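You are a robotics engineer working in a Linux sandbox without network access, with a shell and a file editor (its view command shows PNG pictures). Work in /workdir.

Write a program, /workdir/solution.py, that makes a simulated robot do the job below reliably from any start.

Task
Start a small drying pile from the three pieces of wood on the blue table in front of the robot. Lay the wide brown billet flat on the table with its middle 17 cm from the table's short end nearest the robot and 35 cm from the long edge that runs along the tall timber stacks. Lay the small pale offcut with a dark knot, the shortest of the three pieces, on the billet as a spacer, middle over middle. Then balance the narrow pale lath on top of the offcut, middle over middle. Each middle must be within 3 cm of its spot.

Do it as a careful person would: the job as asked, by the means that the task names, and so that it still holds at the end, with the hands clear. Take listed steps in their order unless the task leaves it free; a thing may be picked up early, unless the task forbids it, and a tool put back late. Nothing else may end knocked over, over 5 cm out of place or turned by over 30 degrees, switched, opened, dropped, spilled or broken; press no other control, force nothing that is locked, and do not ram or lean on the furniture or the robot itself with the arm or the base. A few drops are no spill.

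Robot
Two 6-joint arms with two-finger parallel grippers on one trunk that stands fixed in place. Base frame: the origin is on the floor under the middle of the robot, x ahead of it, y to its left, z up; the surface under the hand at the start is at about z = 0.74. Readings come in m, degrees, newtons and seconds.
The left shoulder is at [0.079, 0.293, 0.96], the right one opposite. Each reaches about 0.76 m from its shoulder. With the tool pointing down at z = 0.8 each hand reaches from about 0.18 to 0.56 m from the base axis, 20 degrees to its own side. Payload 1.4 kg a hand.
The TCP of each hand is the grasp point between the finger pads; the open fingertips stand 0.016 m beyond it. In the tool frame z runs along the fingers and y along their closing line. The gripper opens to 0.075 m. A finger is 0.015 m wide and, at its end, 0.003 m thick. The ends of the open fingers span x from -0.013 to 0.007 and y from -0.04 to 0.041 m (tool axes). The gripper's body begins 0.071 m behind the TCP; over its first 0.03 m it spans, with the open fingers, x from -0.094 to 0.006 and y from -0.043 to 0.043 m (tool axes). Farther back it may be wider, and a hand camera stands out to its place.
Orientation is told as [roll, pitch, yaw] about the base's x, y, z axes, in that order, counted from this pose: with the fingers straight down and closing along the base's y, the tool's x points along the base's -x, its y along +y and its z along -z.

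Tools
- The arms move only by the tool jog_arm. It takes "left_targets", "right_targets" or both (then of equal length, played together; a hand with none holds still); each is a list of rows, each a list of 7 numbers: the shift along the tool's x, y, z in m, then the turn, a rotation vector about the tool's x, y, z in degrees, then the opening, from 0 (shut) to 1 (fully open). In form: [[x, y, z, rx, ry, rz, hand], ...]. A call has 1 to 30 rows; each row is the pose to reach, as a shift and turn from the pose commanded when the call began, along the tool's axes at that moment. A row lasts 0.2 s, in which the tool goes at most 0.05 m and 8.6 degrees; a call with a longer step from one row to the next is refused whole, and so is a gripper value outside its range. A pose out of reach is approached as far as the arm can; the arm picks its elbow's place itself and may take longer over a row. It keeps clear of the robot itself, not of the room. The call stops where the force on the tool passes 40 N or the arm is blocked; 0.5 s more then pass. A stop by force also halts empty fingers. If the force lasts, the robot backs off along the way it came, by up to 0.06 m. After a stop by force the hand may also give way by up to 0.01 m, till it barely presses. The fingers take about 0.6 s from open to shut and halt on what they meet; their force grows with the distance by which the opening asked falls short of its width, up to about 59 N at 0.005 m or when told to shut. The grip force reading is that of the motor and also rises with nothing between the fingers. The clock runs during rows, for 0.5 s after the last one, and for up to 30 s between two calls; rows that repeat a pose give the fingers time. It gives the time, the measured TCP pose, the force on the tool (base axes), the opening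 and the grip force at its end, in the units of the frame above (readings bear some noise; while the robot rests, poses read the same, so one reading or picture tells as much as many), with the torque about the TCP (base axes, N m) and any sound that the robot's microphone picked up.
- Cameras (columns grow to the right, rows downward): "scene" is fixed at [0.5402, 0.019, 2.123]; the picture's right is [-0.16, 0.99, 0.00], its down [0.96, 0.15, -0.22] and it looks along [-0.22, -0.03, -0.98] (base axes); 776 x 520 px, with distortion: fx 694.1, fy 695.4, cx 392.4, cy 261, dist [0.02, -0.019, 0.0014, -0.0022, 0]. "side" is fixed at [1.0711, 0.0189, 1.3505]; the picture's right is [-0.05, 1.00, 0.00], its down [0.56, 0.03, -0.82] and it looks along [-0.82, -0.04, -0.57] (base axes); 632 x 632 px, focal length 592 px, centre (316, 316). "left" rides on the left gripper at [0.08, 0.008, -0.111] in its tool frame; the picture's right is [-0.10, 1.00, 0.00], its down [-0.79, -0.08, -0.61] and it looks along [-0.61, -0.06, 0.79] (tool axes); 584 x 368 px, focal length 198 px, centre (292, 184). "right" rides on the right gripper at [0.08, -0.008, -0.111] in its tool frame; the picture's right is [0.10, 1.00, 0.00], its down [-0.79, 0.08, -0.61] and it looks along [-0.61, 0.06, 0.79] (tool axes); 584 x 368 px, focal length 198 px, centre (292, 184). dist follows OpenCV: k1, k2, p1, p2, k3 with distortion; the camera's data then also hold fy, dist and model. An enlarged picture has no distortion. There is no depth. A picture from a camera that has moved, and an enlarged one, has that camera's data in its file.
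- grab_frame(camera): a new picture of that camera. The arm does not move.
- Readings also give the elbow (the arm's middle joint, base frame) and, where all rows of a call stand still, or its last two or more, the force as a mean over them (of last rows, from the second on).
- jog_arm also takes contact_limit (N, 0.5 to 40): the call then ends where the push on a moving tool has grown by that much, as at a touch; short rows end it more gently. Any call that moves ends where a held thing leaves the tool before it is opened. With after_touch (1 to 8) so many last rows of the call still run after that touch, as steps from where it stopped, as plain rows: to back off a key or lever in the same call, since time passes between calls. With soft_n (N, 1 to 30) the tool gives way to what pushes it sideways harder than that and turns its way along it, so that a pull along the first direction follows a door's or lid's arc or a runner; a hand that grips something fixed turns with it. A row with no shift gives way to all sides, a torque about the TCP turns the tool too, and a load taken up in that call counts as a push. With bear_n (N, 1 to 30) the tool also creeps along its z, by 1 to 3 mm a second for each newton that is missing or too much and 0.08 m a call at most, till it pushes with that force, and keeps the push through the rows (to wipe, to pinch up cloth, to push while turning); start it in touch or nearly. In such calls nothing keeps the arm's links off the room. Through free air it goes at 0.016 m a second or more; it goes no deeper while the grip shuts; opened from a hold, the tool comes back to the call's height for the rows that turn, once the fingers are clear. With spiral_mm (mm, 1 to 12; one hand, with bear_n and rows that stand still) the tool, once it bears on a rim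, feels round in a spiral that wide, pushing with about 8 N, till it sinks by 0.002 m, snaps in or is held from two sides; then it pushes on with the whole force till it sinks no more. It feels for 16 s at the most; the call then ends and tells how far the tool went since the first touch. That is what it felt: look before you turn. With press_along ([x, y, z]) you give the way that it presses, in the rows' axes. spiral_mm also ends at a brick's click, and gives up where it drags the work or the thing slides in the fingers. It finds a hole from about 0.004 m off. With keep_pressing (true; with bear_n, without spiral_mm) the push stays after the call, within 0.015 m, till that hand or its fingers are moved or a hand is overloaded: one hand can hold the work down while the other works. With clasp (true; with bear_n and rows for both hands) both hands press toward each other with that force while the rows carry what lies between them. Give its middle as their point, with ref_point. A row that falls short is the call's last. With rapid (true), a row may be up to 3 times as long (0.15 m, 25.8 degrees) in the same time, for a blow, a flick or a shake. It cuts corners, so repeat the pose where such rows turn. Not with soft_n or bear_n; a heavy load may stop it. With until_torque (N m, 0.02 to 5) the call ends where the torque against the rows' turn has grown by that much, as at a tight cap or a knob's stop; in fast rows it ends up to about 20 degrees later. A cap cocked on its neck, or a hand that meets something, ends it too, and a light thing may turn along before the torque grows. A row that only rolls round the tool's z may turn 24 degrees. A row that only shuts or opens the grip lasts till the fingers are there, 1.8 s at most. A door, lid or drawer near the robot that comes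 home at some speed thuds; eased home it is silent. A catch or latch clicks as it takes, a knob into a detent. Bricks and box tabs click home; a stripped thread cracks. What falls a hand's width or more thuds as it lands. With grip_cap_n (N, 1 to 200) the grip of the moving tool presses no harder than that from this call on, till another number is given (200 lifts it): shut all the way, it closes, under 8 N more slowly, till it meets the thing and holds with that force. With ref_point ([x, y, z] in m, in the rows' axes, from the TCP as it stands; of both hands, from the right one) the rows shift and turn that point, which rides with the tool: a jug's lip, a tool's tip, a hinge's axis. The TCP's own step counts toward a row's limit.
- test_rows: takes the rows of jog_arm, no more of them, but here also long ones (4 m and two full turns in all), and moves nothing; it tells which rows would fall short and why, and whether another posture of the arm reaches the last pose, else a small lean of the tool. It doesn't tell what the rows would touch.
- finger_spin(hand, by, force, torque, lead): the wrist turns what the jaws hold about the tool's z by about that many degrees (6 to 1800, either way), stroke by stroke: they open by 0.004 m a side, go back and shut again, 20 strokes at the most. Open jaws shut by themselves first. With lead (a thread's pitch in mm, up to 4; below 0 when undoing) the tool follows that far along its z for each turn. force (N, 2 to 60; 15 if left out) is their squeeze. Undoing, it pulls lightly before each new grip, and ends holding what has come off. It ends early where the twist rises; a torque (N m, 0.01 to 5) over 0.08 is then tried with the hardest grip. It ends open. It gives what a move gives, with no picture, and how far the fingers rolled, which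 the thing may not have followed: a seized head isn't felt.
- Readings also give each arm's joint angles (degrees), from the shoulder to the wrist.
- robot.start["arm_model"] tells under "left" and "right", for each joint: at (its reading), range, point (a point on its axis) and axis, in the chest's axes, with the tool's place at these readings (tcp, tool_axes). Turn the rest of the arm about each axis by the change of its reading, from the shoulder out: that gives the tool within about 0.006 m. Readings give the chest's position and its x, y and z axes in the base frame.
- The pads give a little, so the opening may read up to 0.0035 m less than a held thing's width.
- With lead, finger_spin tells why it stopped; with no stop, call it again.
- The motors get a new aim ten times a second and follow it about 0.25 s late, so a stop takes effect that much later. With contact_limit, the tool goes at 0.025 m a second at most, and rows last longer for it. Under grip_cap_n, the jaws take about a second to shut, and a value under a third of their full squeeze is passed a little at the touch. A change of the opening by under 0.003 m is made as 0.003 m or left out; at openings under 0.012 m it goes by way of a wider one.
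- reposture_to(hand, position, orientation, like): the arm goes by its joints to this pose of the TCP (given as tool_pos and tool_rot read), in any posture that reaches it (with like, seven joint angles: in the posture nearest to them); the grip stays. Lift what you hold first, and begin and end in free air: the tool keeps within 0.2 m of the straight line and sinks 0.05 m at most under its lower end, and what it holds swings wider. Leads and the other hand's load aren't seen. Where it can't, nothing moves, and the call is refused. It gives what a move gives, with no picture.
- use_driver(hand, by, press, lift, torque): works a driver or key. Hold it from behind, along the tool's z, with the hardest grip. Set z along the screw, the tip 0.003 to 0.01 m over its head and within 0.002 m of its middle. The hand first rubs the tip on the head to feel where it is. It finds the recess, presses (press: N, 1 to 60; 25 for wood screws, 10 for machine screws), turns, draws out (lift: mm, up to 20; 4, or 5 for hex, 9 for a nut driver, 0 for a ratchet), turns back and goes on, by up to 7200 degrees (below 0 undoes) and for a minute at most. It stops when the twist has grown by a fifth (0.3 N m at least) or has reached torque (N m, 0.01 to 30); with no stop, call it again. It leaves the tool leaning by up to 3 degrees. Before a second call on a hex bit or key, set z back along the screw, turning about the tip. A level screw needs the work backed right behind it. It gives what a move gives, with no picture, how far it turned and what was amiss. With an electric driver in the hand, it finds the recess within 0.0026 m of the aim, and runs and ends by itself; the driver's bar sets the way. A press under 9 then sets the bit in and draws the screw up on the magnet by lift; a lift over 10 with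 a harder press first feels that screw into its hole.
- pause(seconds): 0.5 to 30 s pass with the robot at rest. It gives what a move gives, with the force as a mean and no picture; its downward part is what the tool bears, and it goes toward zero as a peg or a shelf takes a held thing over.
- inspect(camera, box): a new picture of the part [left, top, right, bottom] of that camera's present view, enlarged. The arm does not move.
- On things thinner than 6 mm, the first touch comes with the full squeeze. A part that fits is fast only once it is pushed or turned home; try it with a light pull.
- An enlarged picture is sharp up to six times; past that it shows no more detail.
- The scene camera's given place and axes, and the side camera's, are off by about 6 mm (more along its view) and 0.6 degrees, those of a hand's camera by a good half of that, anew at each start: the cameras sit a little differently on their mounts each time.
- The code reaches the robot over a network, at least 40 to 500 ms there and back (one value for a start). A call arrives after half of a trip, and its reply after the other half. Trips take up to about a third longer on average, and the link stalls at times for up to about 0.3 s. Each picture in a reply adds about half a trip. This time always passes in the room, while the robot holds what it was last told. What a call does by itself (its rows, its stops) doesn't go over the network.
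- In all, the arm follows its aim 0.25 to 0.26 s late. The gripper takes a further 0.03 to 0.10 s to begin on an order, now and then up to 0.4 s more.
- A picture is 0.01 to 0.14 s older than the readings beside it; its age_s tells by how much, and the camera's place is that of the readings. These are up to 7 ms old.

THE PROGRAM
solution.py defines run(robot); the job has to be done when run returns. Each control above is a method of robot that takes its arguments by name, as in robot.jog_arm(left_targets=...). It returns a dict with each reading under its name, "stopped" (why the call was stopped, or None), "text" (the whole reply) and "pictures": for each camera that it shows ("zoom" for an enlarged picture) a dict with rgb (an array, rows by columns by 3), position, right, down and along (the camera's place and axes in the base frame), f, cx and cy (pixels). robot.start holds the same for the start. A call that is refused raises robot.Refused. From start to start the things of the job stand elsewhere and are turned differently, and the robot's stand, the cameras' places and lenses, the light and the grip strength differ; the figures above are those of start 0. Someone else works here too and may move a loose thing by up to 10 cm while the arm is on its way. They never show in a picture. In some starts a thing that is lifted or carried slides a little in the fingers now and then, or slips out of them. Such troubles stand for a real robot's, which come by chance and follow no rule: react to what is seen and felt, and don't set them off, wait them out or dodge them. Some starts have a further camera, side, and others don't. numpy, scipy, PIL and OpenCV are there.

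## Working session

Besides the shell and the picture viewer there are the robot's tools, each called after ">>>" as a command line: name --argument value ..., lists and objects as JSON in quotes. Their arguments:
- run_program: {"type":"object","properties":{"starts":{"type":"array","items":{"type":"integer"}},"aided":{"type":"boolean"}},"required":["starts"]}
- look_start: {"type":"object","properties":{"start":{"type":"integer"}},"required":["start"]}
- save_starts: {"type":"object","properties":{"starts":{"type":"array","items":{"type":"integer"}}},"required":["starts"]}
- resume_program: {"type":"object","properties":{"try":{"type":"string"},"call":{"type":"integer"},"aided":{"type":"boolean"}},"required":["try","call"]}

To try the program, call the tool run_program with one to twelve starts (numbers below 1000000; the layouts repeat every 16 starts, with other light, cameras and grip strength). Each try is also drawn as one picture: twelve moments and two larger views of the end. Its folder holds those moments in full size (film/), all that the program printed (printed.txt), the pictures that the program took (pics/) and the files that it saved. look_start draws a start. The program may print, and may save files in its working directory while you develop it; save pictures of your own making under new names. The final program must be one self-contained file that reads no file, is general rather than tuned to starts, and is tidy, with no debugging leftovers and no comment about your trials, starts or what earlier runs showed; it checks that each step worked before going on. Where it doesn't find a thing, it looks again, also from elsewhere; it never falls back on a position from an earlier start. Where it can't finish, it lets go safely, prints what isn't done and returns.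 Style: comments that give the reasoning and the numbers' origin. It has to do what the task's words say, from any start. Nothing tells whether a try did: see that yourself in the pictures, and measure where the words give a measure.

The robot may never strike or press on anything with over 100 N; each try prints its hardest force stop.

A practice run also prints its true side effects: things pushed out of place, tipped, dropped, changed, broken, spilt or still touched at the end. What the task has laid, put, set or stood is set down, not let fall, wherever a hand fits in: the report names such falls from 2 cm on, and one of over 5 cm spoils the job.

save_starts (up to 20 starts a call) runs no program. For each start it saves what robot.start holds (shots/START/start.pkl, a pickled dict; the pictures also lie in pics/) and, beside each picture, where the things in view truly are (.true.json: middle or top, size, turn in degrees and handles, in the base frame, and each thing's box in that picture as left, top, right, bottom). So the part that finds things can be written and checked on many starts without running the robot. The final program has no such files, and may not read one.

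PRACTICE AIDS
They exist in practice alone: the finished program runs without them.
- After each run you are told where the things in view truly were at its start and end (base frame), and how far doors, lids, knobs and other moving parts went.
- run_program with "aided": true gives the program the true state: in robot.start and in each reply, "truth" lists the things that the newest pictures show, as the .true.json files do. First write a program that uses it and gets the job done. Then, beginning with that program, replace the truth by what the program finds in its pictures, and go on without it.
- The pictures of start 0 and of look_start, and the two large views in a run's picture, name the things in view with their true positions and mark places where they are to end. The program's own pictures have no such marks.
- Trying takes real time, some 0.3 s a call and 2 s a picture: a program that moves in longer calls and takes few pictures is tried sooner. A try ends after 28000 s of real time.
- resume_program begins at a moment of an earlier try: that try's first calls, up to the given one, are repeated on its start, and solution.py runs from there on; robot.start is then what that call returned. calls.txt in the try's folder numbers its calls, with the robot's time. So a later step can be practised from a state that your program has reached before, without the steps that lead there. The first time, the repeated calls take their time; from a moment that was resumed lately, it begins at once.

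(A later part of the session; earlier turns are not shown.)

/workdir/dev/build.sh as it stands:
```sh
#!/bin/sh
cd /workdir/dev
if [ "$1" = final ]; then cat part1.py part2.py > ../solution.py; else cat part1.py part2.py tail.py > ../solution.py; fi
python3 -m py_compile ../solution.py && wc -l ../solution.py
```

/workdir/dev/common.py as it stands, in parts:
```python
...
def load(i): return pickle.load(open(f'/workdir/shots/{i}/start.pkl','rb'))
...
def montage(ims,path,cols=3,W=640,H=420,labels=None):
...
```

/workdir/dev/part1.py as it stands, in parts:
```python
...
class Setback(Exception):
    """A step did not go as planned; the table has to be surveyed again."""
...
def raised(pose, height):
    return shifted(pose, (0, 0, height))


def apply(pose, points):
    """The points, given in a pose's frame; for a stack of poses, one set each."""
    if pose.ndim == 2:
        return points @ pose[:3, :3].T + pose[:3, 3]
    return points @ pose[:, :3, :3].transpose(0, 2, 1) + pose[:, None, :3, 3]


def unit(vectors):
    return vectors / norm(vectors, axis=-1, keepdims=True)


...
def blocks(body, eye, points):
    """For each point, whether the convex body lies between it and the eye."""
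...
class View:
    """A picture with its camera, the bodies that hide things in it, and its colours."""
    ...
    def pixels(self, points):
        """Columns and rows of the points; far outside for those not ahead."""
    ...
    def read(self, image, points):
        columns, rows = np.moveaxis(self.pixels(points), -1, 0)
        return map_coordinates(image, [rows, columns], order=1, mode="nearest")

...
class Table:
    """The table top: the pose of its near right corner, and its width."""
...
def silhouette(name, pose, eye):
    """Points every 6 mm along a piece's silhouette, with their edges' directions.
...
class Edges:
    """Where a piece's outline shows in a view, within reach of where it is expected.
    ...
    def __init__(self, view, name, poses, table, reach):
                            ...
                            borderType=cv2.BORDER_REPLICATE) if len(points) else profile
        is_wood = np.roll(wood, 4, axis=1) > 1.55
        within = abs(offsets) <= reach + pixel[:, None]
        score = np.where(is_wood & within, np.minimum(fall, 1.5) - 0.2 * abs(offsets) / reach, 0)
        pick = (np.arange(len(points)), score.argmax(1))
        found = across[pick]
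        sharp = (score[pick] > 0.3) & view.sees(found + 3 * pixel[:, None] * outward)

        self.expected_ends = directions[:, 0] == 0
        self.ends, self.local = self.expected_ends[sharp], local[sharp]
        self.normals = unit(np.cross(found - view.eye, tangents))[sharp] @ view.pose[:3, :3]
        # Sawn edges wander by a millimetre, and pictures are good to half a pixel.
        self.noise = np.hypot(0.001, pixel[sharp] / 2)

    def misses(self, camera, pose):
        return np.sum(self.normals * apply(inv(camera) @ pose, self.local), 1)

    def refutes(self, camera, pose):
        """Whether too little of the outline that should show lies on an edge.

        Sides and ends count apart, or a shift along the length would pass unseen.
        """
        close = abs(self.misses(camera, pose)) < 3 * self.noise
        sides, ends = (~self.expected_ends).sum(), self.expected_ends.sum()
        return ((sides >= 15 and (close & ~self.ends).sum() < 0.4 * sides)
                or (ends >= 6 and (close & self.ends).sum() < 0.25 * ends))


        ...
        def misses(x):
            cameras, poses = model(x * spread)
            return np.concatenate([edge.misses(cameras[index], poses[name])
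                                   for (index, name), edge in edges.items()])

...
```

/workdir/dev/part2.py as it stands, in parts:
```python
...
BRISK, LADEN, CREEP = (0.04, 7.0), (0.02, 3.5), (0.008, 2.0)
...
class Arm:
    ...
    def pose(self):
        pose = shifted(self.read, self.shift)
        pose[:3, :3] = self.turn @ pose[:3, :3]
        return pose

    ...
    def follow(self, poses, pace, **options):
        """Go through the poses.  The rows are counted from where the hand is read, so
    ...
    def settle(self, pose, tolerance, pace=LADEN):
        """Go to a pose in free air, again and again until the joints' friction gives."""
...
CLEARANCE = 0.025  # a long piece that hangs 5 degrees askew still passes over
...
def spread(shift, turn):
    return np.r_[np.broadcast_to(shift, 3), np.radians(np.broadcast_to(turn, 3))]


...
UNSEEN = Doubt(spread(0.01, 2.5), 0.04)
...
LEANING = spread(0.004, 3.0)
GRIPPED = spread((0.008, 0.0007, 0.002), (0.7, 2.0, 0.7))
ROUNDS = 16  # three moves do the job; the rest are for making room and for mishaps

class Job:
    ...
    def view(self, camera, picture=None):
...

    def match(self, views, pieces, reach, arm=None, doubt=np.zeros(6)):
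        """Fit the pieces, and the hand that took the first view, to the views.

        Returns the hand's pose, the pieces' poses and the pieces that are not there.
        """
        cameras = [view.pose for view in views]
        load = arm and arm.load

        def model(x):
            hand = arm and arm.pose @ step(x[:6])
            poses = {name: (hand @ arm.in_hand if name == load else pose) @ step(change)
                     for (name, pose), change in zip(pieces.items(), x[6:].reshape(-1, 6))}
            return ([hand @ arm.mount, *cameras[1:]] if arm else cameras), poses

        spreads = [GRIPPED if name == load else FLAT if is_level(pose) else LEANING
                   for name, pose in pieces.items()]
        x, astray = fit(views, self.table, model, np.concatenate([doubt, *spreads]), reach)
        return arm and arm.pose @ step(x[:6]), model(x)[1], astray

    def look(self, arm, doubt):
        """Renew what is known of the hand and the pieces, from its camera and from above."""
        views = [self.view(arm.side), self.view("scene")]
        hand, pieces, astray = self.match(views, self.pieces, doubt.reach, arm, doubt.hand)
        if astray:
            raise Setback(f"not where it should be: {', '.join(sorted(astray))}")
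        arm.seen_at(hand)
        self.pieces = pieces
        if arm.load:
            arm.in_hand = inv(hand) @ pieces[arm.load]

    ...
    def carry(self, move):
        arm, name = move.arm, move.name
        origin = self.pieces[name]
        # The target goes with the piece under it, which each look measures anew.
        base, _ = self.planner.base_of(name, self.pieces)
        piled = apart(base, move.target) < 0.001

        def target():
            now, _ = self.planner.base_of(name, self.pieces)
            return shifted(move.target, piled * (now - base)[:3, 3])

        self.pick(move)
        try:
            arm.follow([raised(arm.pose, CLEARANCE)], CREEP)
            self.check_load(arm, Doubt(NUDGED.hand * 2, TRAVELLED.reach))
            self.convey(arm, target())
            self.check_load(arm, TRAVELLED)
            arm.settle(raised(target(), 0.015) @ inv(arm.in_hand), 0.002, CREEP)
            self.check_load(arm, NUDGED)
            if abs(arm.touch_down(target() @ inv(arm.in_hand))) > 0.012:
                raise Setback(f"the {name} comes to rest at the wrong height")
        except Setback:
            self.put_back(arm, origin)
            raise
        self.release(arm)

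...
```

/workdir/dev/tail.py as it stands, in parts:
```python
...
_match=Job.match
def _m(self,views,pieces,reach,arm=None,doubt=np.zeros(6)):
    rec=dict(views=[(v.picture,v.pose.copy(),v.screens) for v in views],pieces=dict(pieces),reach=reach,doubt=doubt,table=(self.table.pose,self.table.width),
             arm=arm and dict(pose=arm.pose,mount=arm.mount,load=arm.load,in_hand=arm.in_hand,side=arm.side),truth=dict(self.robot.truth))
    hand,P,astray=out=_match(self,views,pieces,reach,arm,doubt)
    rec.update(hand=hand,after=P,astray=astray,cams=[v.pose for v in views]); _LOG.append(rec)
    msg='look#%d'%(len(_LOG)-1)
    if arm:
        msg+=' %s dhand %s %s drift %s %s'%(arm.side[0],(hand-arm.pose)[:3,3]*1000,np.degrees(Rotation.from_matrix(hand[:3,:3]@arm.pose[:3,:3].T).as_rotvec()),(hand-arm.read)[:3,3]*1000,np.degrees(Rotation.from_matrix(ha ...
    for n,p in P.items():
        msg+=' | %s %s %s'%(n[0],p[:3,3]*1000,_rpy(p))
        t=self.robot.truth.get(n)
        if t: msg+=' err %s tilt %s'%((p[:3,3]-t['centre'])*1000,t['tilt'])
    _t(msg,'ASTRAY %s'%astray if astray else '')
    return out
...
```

View /workdir/runs/008_start7/film.png

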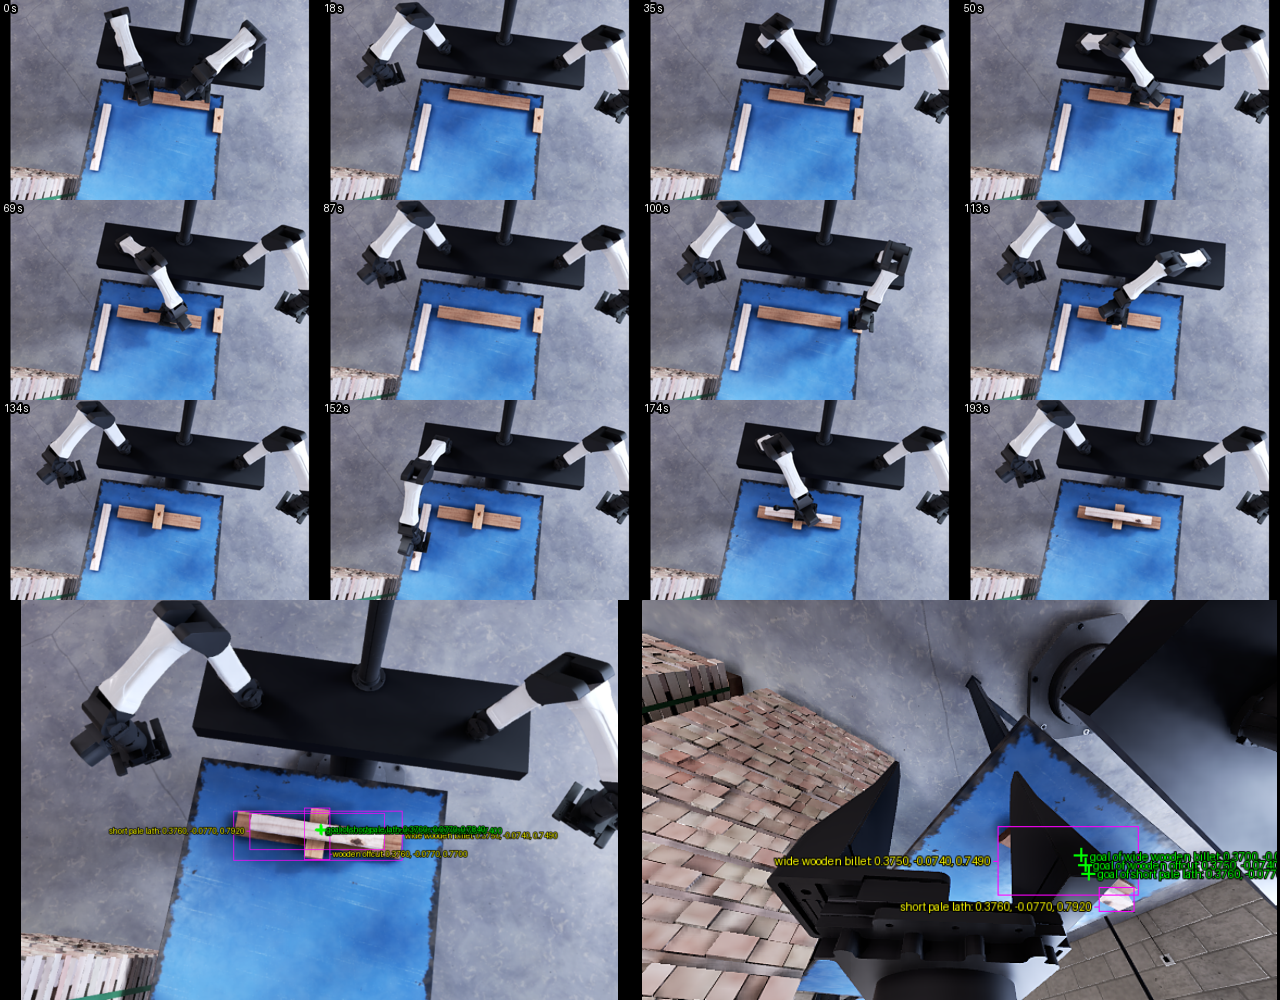

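```bash
cd /workdir/dev; cat > ov.py <<'EOF'
from common import *
import sys
exec(open('/workdir/dev/part1.py').read()+open('/workdir/dev/part2.py').read())
def mkview(pic,pose,screens):
    v=View(pic,pose); v.screens=screens; return v
def overlay(rec,k,sc=2,crop=None):
    pic,_,screens=rec['views'][k]; v=mkview(pic,rec['cams'][k],screens); tb=Table(*rec['table']); P=rec['after']
    im=cv2.resize(pic['rgb'],None,fx=sc,fy=sc,interpolation=cv2.INTER_CUBIC).copy()
    # screens
    H,W=pic['rgb'].shape[:2]; uv=np.stack(np.meshgrid(np.arange(0,W,1),np.arange(0,H,1)),-1).reshape(-1,2)
    d=np.c_[(uv[:,0]+.5-pic['cx'])/pic['f'],(uv[:,1]+.5-pic['cy'])/pic['f'],np.ones(len(uv))]*3
    m=np.zeros(len(uv),bool)
    for b in screens: m|=blocks(b,np.zeros(3),d)
    m=cv2.resize(m.reshape(H,W).astype(np.uint8),None,fx=sc,fy=sc,interpolation=cv2.INTER_NEAREST)
    cv2.drawContours(im,cv2.findContours(m,cv2.RETR_LIST,cv2.CHAIN_APPROX_NONE)[0],-1,(255,0,255),1)
    info={}
    for n in P:
        e=Edges(v,n,P,tb,0.004); close=abs(e.misses(v.pose,P[n]))<3*e.noise
        info[n]=(int((~e.expected_ends).sum()),int((close&~e.ends).sum()),int(e.expected_ends.sum()),int((close&e.ends).sum()))
        loc,_=silhouette(n,P[n],v.eye)
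        for p in (v.pixels(apply(P[n],loc))+.5)*sc:
            if abs(p).max()<5000: cv2.circle(im,tuple(int(x) for x in p),1,(255,0,0),-1)
        for p in (v.pixels(apply(P[n],e.local[close]))+.5)*sc: cv2.circle(im,tuple(int(x) for x in p),1,(0,255,0),-1)
    if pic['rgb'].shape[1]>700:
        c=v.pixels(np.array([[0.42,tb.pose[1,3]+.34,.74]]))[0]*sc; x0=int(max(0,c[0]-230*sc)); y0=int(max(0,c[1]-150*sc))
        im=im[y0:y0+300*sc,x0:x0+460*sc]
    return im,info
if __name__=='__main__':
    L=pickle.load(open(f'/workdir/runs/{sys.argv[1]}/log.pkl','rb')); ims=[];lab=[]
    for a in sys.argv[2:]:
        i,*ks=a.split(':'); rec=L[int(i)]
        for k in ([int(x) for x in ks] or range(len(rec['views']))):
            im,info=overlay(rec,k); ims.append(im); lab.append(f'{i}:{k}'); print(i,k,info,rec['astray'])
    montage(ims,'/workdir/pics/o.png',cols=2,W=800,H=510,labels=lab)
EOF
python3 ov.py 008_start7 3 10:0 17:0 19:0 25:0
```

```text
3 0 {'billet': (105, 100, 10, 2), 'lath': (0, 0, 0, 0), 'offcut': (11, 11, 2, 2)} {'billet'}
3 1 {'billet': (99, 94, 24, 24), 'lath': (114, 114, 18, 18), 'offcut': (21, 21, 14, 14)} {'billet'}
10 0 {'billet': (30, 30, 0, 0), 'lath': (0, 0, 0, 0), 'offcut': (0, 0, 0, 0)} set()
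17 0 {'billet': (67, 67, 10, 10), 'lath': (19, 19, 2, 2), 'offcut': (11, 11, 14, 14)} set()
19 0 {'billet': (115, 105, 13, 11), 'lath': (46, 26, 0, 0), 'offcut': (23, 11, 20, 4)} set()
25 0 {'billet': (0, 0, 0, 0), 'lath': (38, 30, 0, 0), 'offcut': (15, 15, 20, 20)} set()
```

View /workdir/pics/o.png

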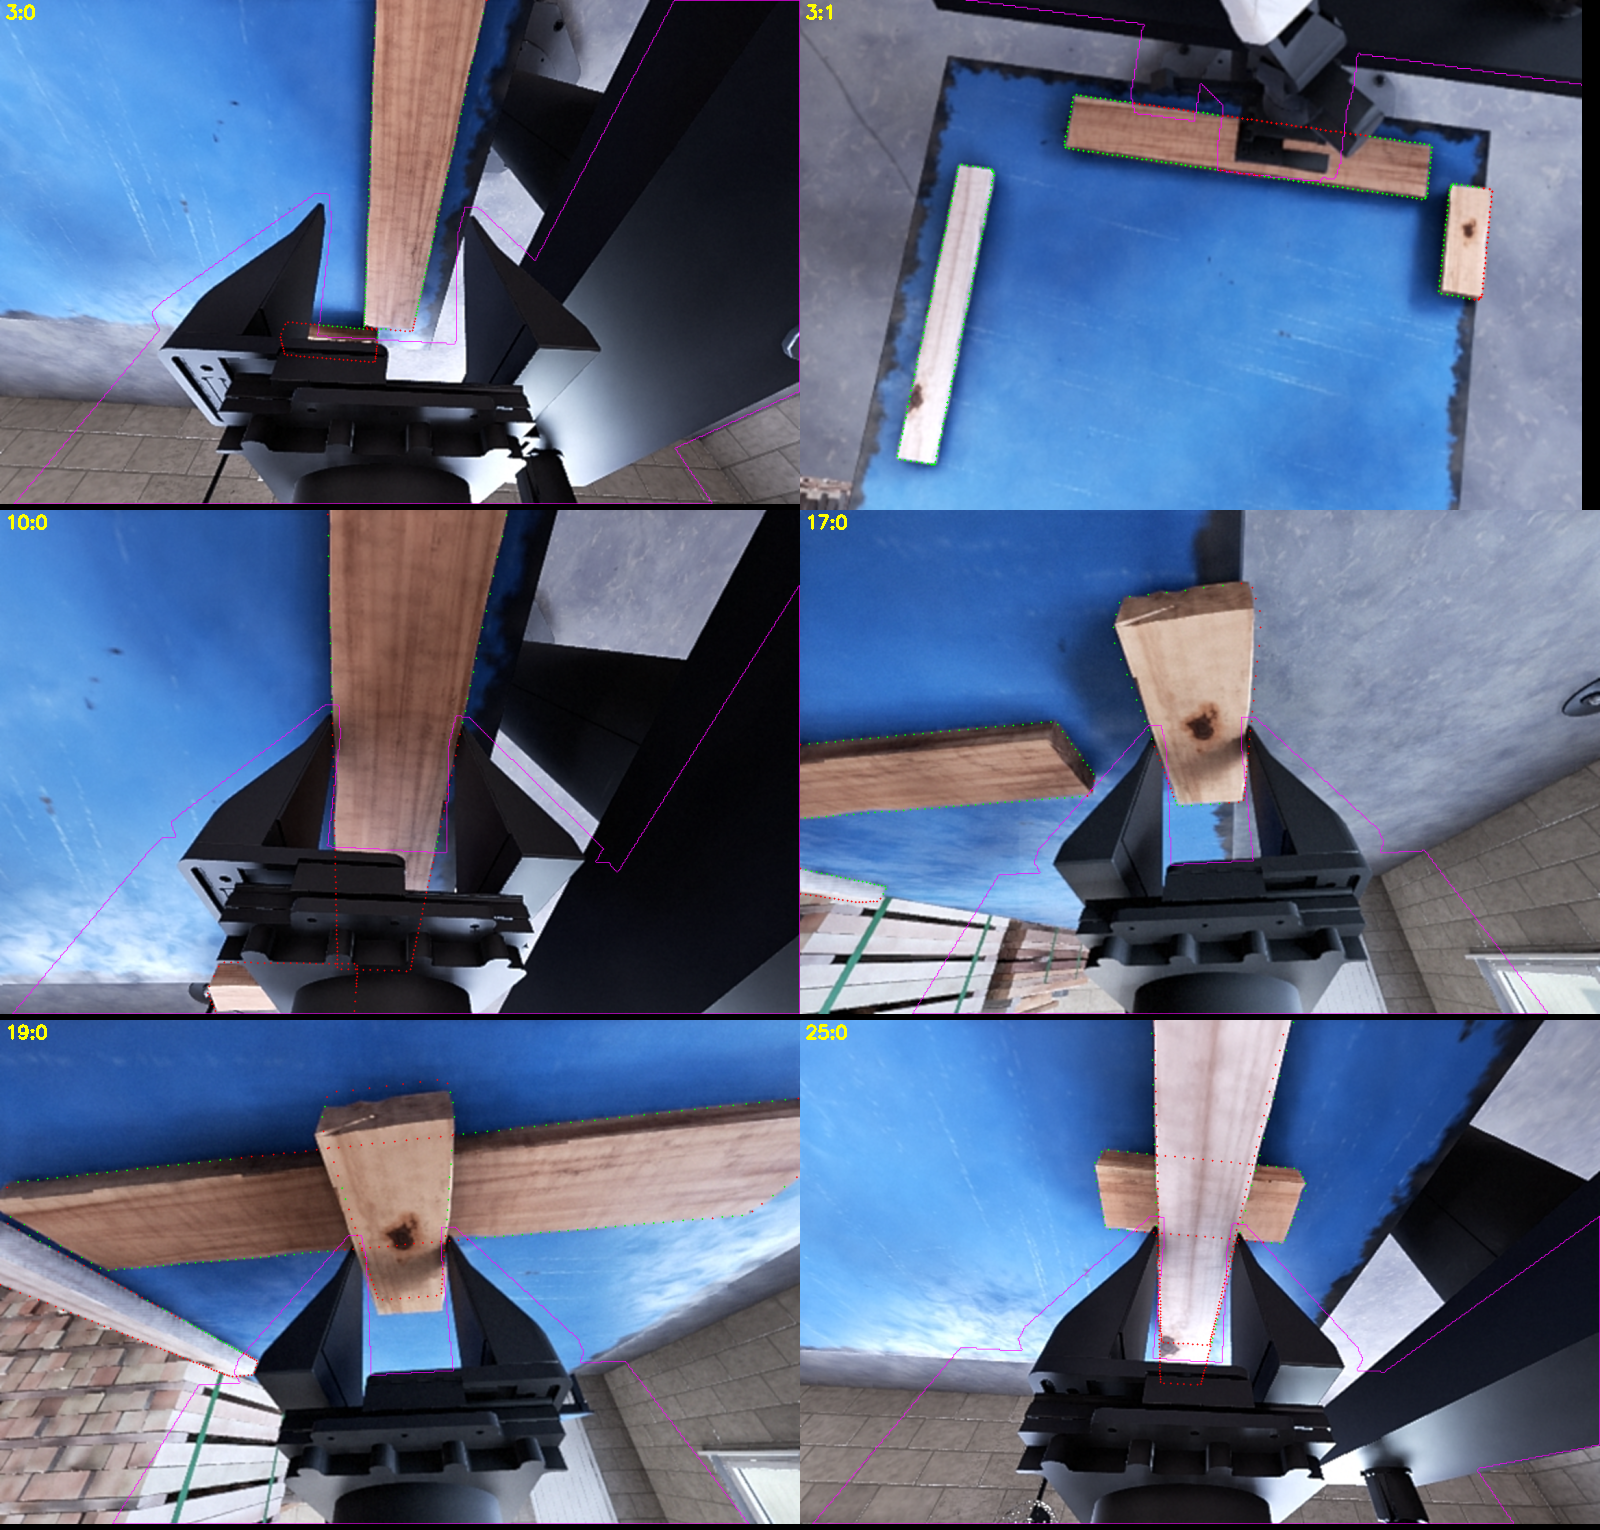

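```bash
cd /workdir/dev; python3 ov.py 008_start7 16:0 17:0 18:0 19:0;  cut -c1-330 ../runs/008_start7/trace.txt | sed 's/  */ /g' | tail -n +76 | sed 's/| b.*| l/| l/'
```

```text
16 0 {'billet': (55, 55, 7, 6), 'lath': (18, 17, 2, 1), 'offcut': (21, 21, 14, 14)} set()
17 0 {'billet': (67, 67, 10, 10), 'lath': (19, 19, 2, 2), 'offcut': (11, 11, 14, 14)} set()
18 0 {'billet': (116, 109, 15, 14), 'lath': (52, 28, 0, 0), 'offcut': (20, 19, 20, 20)} set()
19 0 {'billet': (115, 105, 13, 11), 'lath': (46, 26, 0, 0), 'offcut': (23, 11, 20, 4)} set()
 jog 140.8 r 5 [ 7.8 -5.4 71. ] [ 1. -0.5 -0.3 1. ] -> [ 518.6 -356. 805.8] [1.9, -9.3, -2.0] F [0.6, -1.1, 0.7] w 0.0749 0.1 
 jog 142.2 r 2 [ 3.3 -1.1 4.8] [-0. 0.1 -0.3 1. ] -> [ 514.9 -355. 798.1] [1.9, -9.0, -2.0] F [-2.3, -0.6, 0.6] w 0.0749 0.0 
 jog 143.6 r 2 [-1.6 -1.7 -2.3] [-0. -0.2 -0.3 1. ] -> [ 515. -355.5 798.5] [1.9, -8.9, -1.7] F [-4.8, 0.4, 0.3] w 0.0749 0.1 
look#22 r dhand [-0. 0.7 1.2] [ 0. 0.2 -0.1] drift [10.6 -5.4 -8.3] [-1.8 -0.6 1.6] | l [ 526.3 -362.8 751. ] [ 0. -0. 0.2] err [11.3 -6.8 -0. ] tilt 0 | o [386.4 -84.5 769.5] [ 0. -0. 0.3] err [10.4 -7.5 -0.5] tilt 0 
 jog 146.4 r 2 [-0.7 -1.5 -0.6] [ 0.1 -0.4 -0.1 1. ] -> [ 516.7 -356.3 797.9] [1.7, -9.4, -1.7] F [1.8, -0.5, 0.2] w 0.0749 0.0 
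 jog 147.8 r 2 [ 0.7 -1.1 -1.6] [-0.1 0.1 -0. 1. ] -> [ 516.5 -357.4 797.8] [1.7, -9.4, -1.6] F [1.6, -0.1, 0.0] w 0.0749 0.1 
 jog 149.2 r 2 [ 0.5 0. -1.6] [-0.1 0.1 0.1 1. ] -> [ 515. -357.2 798.3] [1.7, -9.1, -1.7] F [5.5, -0.6, -0.9] w 0.0749 0.0 
 jog 151.1 r 5 [ 3.4 -1. 26.2] [-0.1 -0.2 -0. 1. ] -> [ 517.3 -357.6 778.9] [1.9, -10.0, -1.7] F [0.0, 1.1, 1.8] w 0.0749 0.0 
look#23 r dhand [-0. 1.4 0.6] [0. 0. 0.1] drift [10.6 -4. -7.8] [-1.8 -0.6 1.6] | l [ 526.3 -363.3 751. ] [ 0. -0. 0.1] err [11.3 -7.3 -0. ] tilt 0 | o [386.3 -84.5 769.5] [ 0. -0. 0.3] err [10.3 -7.5 -0.5] tilt 0 
 jog 154.1 r 2 [ 3.3 -1.5 7. ] [0.1 0.6 0. 1. ] -> [ 515.7 -357.7 770.6] [1.8, -9.4, -1.7] F [0.3, 0.0, 1.9] w 0.0749 0.1 
 jog 155.9 r 2 [0. 0. 0.] [0. 0. 0. 0.] -> [ 515.8 -358.1 770.6] [1.8, -9.4, -1.8] F [0.1, 0.4, 1.7] w 0.0395 56.7 
 jog 157.9 r 5 [ -4.1 0.8 -24.7] [-0. -0. 0. 0.] -> [ 508.5 -357.9 775.4] [2.0, -7.6, -1.9] F [0.0, 0.0, -4.5] w 0.0395 56.9 
look#24 r dhand [-0.1 0.8 -0.2] [ 0. -0. 0.] drift [10.5 -3.2 -8. ] [-1.8 -0.6 1.7] | l [ 518.4 -361.5 754.9] [0.3 1. 0.1] err [11.4 -6.5 -0.1] tilt 1 | o [386.3 -84.5 769.5] [ 0. -0. 0.3] err [10.3 -7.5 -0.5] tilt 0 
 jog 166.5 r 30 [114.4 240.4 -69.2] [-11.6 -0.6 -77.4 0. ] -> [ 392.2 -121.7 841.1] [1.0, -10.2, 76.4] F [1.7, -0.1, -2.2] w 0.0395 56.9 
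 jog 168.4 r 5 [-30.2 24.9 6.2] [ -1.9 -0. -11.4 0. ] -> [373.5 -85.5 842.4] [0.5, -10.4, 88.1] F [-0.1, 0.1, -2.7] w 0.0395 56.3 
look#25 r dhand [ 2.8 -4.8 3.7] [-0.3 -0. -0. ] drift [13.3 -8. -4.3] [-2. -0.7 1.6] | l [388.3 -95.8 824.7] [-0.2 0.3 89.8] err [11.3 -6.8 1.7] tilt 0 | o [386.7 -83. 769.5] [ 0. -0. -0.1] err [10.7 -6. -0.5] tilt 0 
 jog 172.0 r 4 [-9.2 1.9 19.7] [-0.2 -0.3 -0.2 0. ] -> [373.1 -73.5 828.7] [0.3, -10.8, 88.8] F [-2.7, -2.2, -0.7] w 0.0395 57.1 
 jog 173.3 r 2 [ 1.2 -0. 3.8] [-0.3 -0. 0.6 0. ] -> [372.7 -73.4 824.8] [0.8, -10.9, 88.5] F [-1.3, -1.8, -1.4] w 0.0395 56.9 
look#26 r dhand [-0.2 0.2 0.6] [0. 0. 0.] drift [13.1 -7.8 -3.7] [-2. -0.6 1.6] | l [387.7 -83.1 807.5] [ 0.1 -0.2 90.5] err [11.7 -7.1 2.5] tilt 1 | o [386.7 -83.7 769.5] [ 0. -0. -0.2] err [10.7 -6.7 -0.5] tilt 0 
 jog 176.2 r 2 [1.3 0.9 3.8] [0.2 0.2 0.5 0. ] -> [374. -72.2 824.2] [0.5, -11.1, 87.9] F [-0.3, -0.4, -0.2] w 0.0395 56.6 
 jog 177.5 r 2 [3.8 0.7 3.3] [-0.2 0.3 -0. 0. ] -> [372.4 -74.3 819.3] [0.6, -10.9, 87.9] F [-1.2, -1.4, 0.2] w 0.0395 56.6 
 jog 178.9 r 2 [ 1.7 -0.8 3.7] [-0.1 0.1 -0. 0. ] -> [373. -74.3 816.7] [0.5, -11.0, 87.9] F [0.1, -1.3, -0.5] w 0.0395 57.1 
 jog 180.3 r 2 [ 1.7 -0.2 3.7] [-0.2 0.2 -0. 0. ] -> [372.7 -74.7 812.5] [0.7, -10.7, 87.8] F [-1.7, -0.1, -0.6] w 0.0395 56.8 
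 jog 181.6 r 2 [ 1.3 -0.5 3.8] [-0. -0.1 -0.1 0. ] -> [372.5 -74.8 811.7] [0.8, -10.7, 87.8] F [-0.2, -0.9, 4.4] w 0.0395 57.7 
 jog 183.0 r 2 [ 1.2 -0.7 3.8] [ 0.1 -0.1 -0.1 0. ] -> [373. -75.2 811.2] [0.7, -10.7, 87.8] F [0.9, 1.4, 4.1] w 0.0395 57.4 
 touch above 1.9 lateral [-0.2 0. ]
 jog 184.3 r 2 [-1.1 0.1 -5.9] [0. 0. 0. 0.] -> [373.2 -75.2 811.6] [0.6, -10.6, 87.8] F [-1.8, -0.1, 1.3] w 0.0395 56.8 
 jog 185.8 r 2 [0. 0. 0.] [0. 0. 0. 1.] -> [374. -75.3 811.8] [0.5, -10.7, 88.2] F [-0.1, 1.1, 1.2] w 0.0749 0.1 
 jog 188.0 r 6 [ -6.5 0.3 -34.4] [-0. -0. 0. 1.] -> [371.1 -77.4 835.5] [1.4, -10.0, 88.0] F [0.0, 0.0, -2.1] w 0.0749 0.0 
 jog 191.9 r 14 [ 425. 112.8 -171.9] [ 4.8 6.9 59.7 1. ] -> [ 245.4 -522. 937.5] [1.9, -1.8, 28.1] F [-2.2, 3.0, -0.7] w 0.0749 0.0 
look#27 | l [387.9 -84.1 792. ] [-0. -0. 89.8] err [11.9 -7.1 -0. ] tilt 0 | o [386.8 -84.6 769.5] [ 0. -0. -0.] err [10.8 -7.6 -0.5] tilt 0 
```

View /workdir/pics/o.png

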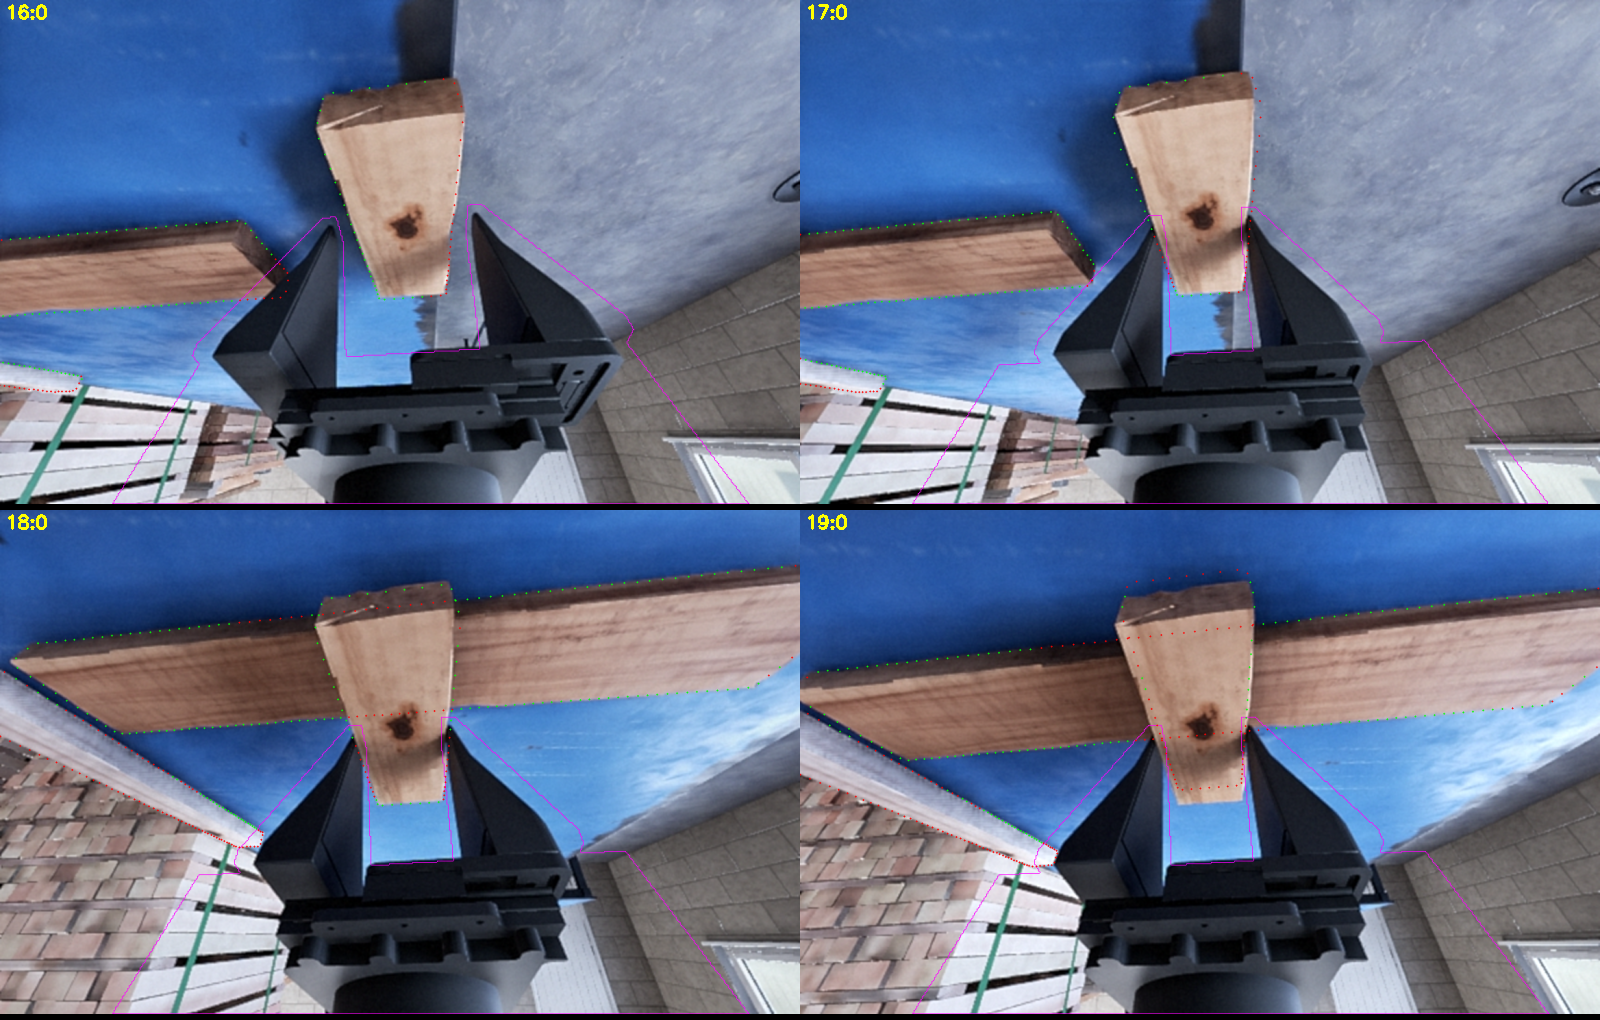

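```bash
cd /workdir/dev; python3 - <<'EOF'
def edit(path,*pairs):
    s=open(path).read()
    for a,b in pairs:
        assert s.count(a)==1,(s.count(a),a)
        s=s.replace(a,b)
    open(path,'w').write(s)
open('ed.py','w').write('''def edit(path,*pairs):
    s=open(path).read()
    for a,b in pairs:
        assert s.count(a)==1,(s.count(a),a)
        s=s.replace(a,b)
    open(path,'w').write(s)
''')
edit('part1.py',('''        self.expected_ends = directions[:, 0] == 0
        self.ends, self.local = self.expected_ends[sharp], local[sharp]
''','''        # Seen at less than 45 degrees the paint may glare white, and a missing edge
        # proves nothing.
        telling = unit(view.eye - points)[:, 2] > 0.7
        self.sides, self.ends = telling & (directions[:, 0] != 0), telling & (directions[:, 0] == 0)
        self.sharp, self.local = sharp, local[sharp]
'''),('''        close = abs(self.misses(camera, pose)) < 3 * self.noise
        sides, ends = (~self.expected_ends).sum(), self.expected_ends.sum()
        return ((sides >= 15 and (close & ~self.ends).sum() < 0.4 * sides)
                or (ends >= 6 and (close & self.ends).sum() < 0.25 * ends))
''','''        close = self.sharp.copy()
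        close[self.sharp] = abs(self.misses(camera, pose)) < 3 * self.noise
        return ((self.sides.sum() >= 15 and close[self.sides].mean() < 0.4)
                or (self.ends.sum() >= 6 and close[self.ends].mean() < 0.25))
'''))
edit('part2.py',('''GRIPPED = spread((0.008, 0.0007, 0.002), (0.7, 2.0, 0.7))
''','''GRIPPED = spread((0.0015, 0.0005, 0.0005), 0.3)
SLID = spread((0.015, 0.0007, 0.004), (0.7, 5.0, 0.7))
'''),
('''    def match(self, views, pieces, reach, arm=None, doubt=np.zeros(6)):''','''    def match(self, views, pieces, reach, arm=None, doubt=np.zeros(6), in_hand=GRIPPED):'''),
('''spreads = [GRIPPED if name''','''spreads = [in_hand if name'''),
('''        if astray:
            raise Setback(f"not where''','''        if arm.load in astray:
            hand, pieces, astray = self.match(views, self.pieces, UNSEEN.reach, arm, doubt.hand, SLID)
        if astray:
            raise Setback(f"not where'''),
('''            arm.follow([raised(arm.pose, CLEARANCE)], CREEP)
''','''            arm.settle(raised(arm.pose, CLEARANCE), 0.008, CREEP)
'''))
edit('tail.py',("def _m(self,views,pieces,reach,arm=None,doubt=np.zeros(6)):","def _m(self,views,pieces,reach,arm=None,doubt=np.zeros(6),in_hand=GRIPPED):"),
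("_match(self,views,pieces,reach,arm,doubt)","_match(self,views,pieces,reach,arm,doubt,in_hand)"),("after=P,","after=dict(P),spread=in_hand,"))
edit('ov.py',("info[n]=(int((~e.expected_ends).sum()),int((close&~e.ends).sum()),int(e.expected_ends.sum()),int((close&e.ends).sum()))","info[n]=(int(e.sides.sum()),int(e.sides[e.sharp][close].sum()),int(e.ends.sum()),int(e.ends[e.sharp][close].sum()))"))
EOF
./build.sh
```

```text
1268 ../solution.py
```

>>> run_program --starts '[0,9,8,3]' --aided true

```text
start 0: the program ran to its end; ended at 159 s after 127 calls; force stops 0; side effects: none; picture: runs/009_start0/film.png
truly, at the start (base frame, m): wide wooden billet middle [0.228, 0.066, 0.749], turned -180.0 degrees; far table top top [0.37, -0.03, 0.74], turned 90.0 degrees; wooden offcut middle [0.412, 0.29, 0.751], turned 90.0 degrees; short pale lath middle [0.44, -0.293, 0.751], turned 90.0 degrees
truly, at the end (base frame, m): wide wooden billet middle [0.372, -0.03, 0.749], turned 180.0 degrees; far table top top [0.37, -0.03, 0.74], turned 90.0 degrees; wooden offcut middle [0.372, -0.034, 0.77], turned 90.0 degrees; short pale lath middle [0.37, -0.033, 0.792], turned -180.0 degrees
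draw billet left draw 10; carry billet right 0 0; carry offcut left 0 0; carry lath right 0 0; The pile stands.
clock 158.8

start 9: the program ran to its end; ended at 198 s after 157 calls; force stops 0; side effects: none; picture: runs/009_start9/film.png
truly, at the start (base frame, m): wide wooden billet middle [0.186, -0.086, 0.749], turned 180.0 degrees; far table top top [0.32, -0.08, 0.74], turned 90.0 degrees; wooden offcut middle [0.332, 0.193, 0.751], turned 90.0 degrees; short pale lath middle [0.346, -0.366, 0.751], turned 90.0 degrees
truly, at the end (base frame, m): wide wooden billet middle [0.324, -0.076, 0.749], turned -160.0 degrees; far table top top [0.32, -0.08, 0.74], turned 90.0 degrees; wooden offcut middle [0.323, -0.076, 0.77], turned 109.0 degrees; short pale lath middle [0.325, -0.073, 0.792], turned -160.0 degrees
draw billet right draw 10; carry billet right 0 0; Looking again: the fingers do not get round the billet.
carry billet left 180 0; Looking again: the fingers do not get round the billet.
carry billet right 0 -10; carry offcut left 0 0; carry lath right 0 0; The pile stands.
clock 197.7

start 8: the program ran to its end; ended at 217 s after 156 calls; force stops 0; side effects: none; picture: runs/009_start8/film.png
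truly, at the start (base frame, m): wide wooden billet middle [0.405, -0.008, 0.749], turned 180.0 degrees; far table top top [0.37, -0.08, 0.74], turned 90.0 degrees; wooden offcut middle [0.52, 0.179, 0.751], turned 90.0 degrees; short pale lath middle [0.69, -0.29, 0.751], turned 90.0 degrees
truly, at the end (base frame, m): wide wooden billet middle [0.373, -0.076, 0.749], turned 179.0 degrees; far table top top [0.37, -0.08, 0.74], turned 90.0 degrees; wooden offcut middle [0.375, -0.077, 0.77], turned 87.0 degrees; short pale lath middle [0.375, -0.074, 0.792], turned 179.0 degrees
carry billet right 0 0; carry offcut left 0 -10; draw lath right draw -18; Looking again: the fingertips do not meet the lath.
draw lath right draw -18; carry lath right 0 -25; The pile stands.
clock 216.4

start 3: the program ran to its end; ended at 186 s after 101 calls; force stops 0; side effects: none; picture: runs/009_start3/film.png
truly, at the start (base frame, m): wide wooden billet middle [0.235, -0.136, 0.749], turned 180.0 degrees; far table top top [0.37, -0.13, 0.74], turned 90.0 degrees; wooden offcut middle [0.261, 0.174, 0.751], turned 90.0 degrees; short pale lath middle [0.467, -0.302, 0.751], turned 90.0 degrees
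truly, at the end (base frame, m): wide wooden billet middle [0.235, -0.136, 0.749], turned 180.0 degrees; far table top top [0.37, -0.13, 0.74], turned 90.0 degrees; wooden offcut middle [0.261, 0.174, 0.751], turned 90.0 degrees; short pale lath middle [0.467, -0.302, 0.751], turned 90.0 degrees
carry lath right 0 0; Looking again: not where it should be: offcut.
carry lath right 0 -10; Looking again: not where it should be: offcut.
carry lath right 0 0; Looking again: not where it should be: offcut.
carry lath right 0 10; Looking again: not where it should be: offcut.
carry lath right 0 -18; Looking again: not where it should be: offcut.
carry lath right 0 -10; Looking again: not where it should be: offcut.
carry lath right 0 -25; Looking again: not where it should be: offcut.
carry lath right 0 0; Looking again: not where it should be: offcut.
carry lath right 0 10; Looking again: not where it should be: offcut.
carry lath right 0 -18; Looking again: not where it should be: offcut.
carry lath right 0 -10; Looking again: not where it should be: offcut.
carry lath right 0 -25; Looking again: not where it should be: offcut.
carry lath right 0 0; Looking again: not where it should be: offcut.
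carry lath right 0 10; Looking again: not where it should be: offcut.
carry lath right 0 -18; Looking again: not where it should be: offcut.
carry lath right 0 -10; Looking again: not where it should be: offcut.
Not done: the billet and the offcut and the lath not laid.
clock 184.0
```

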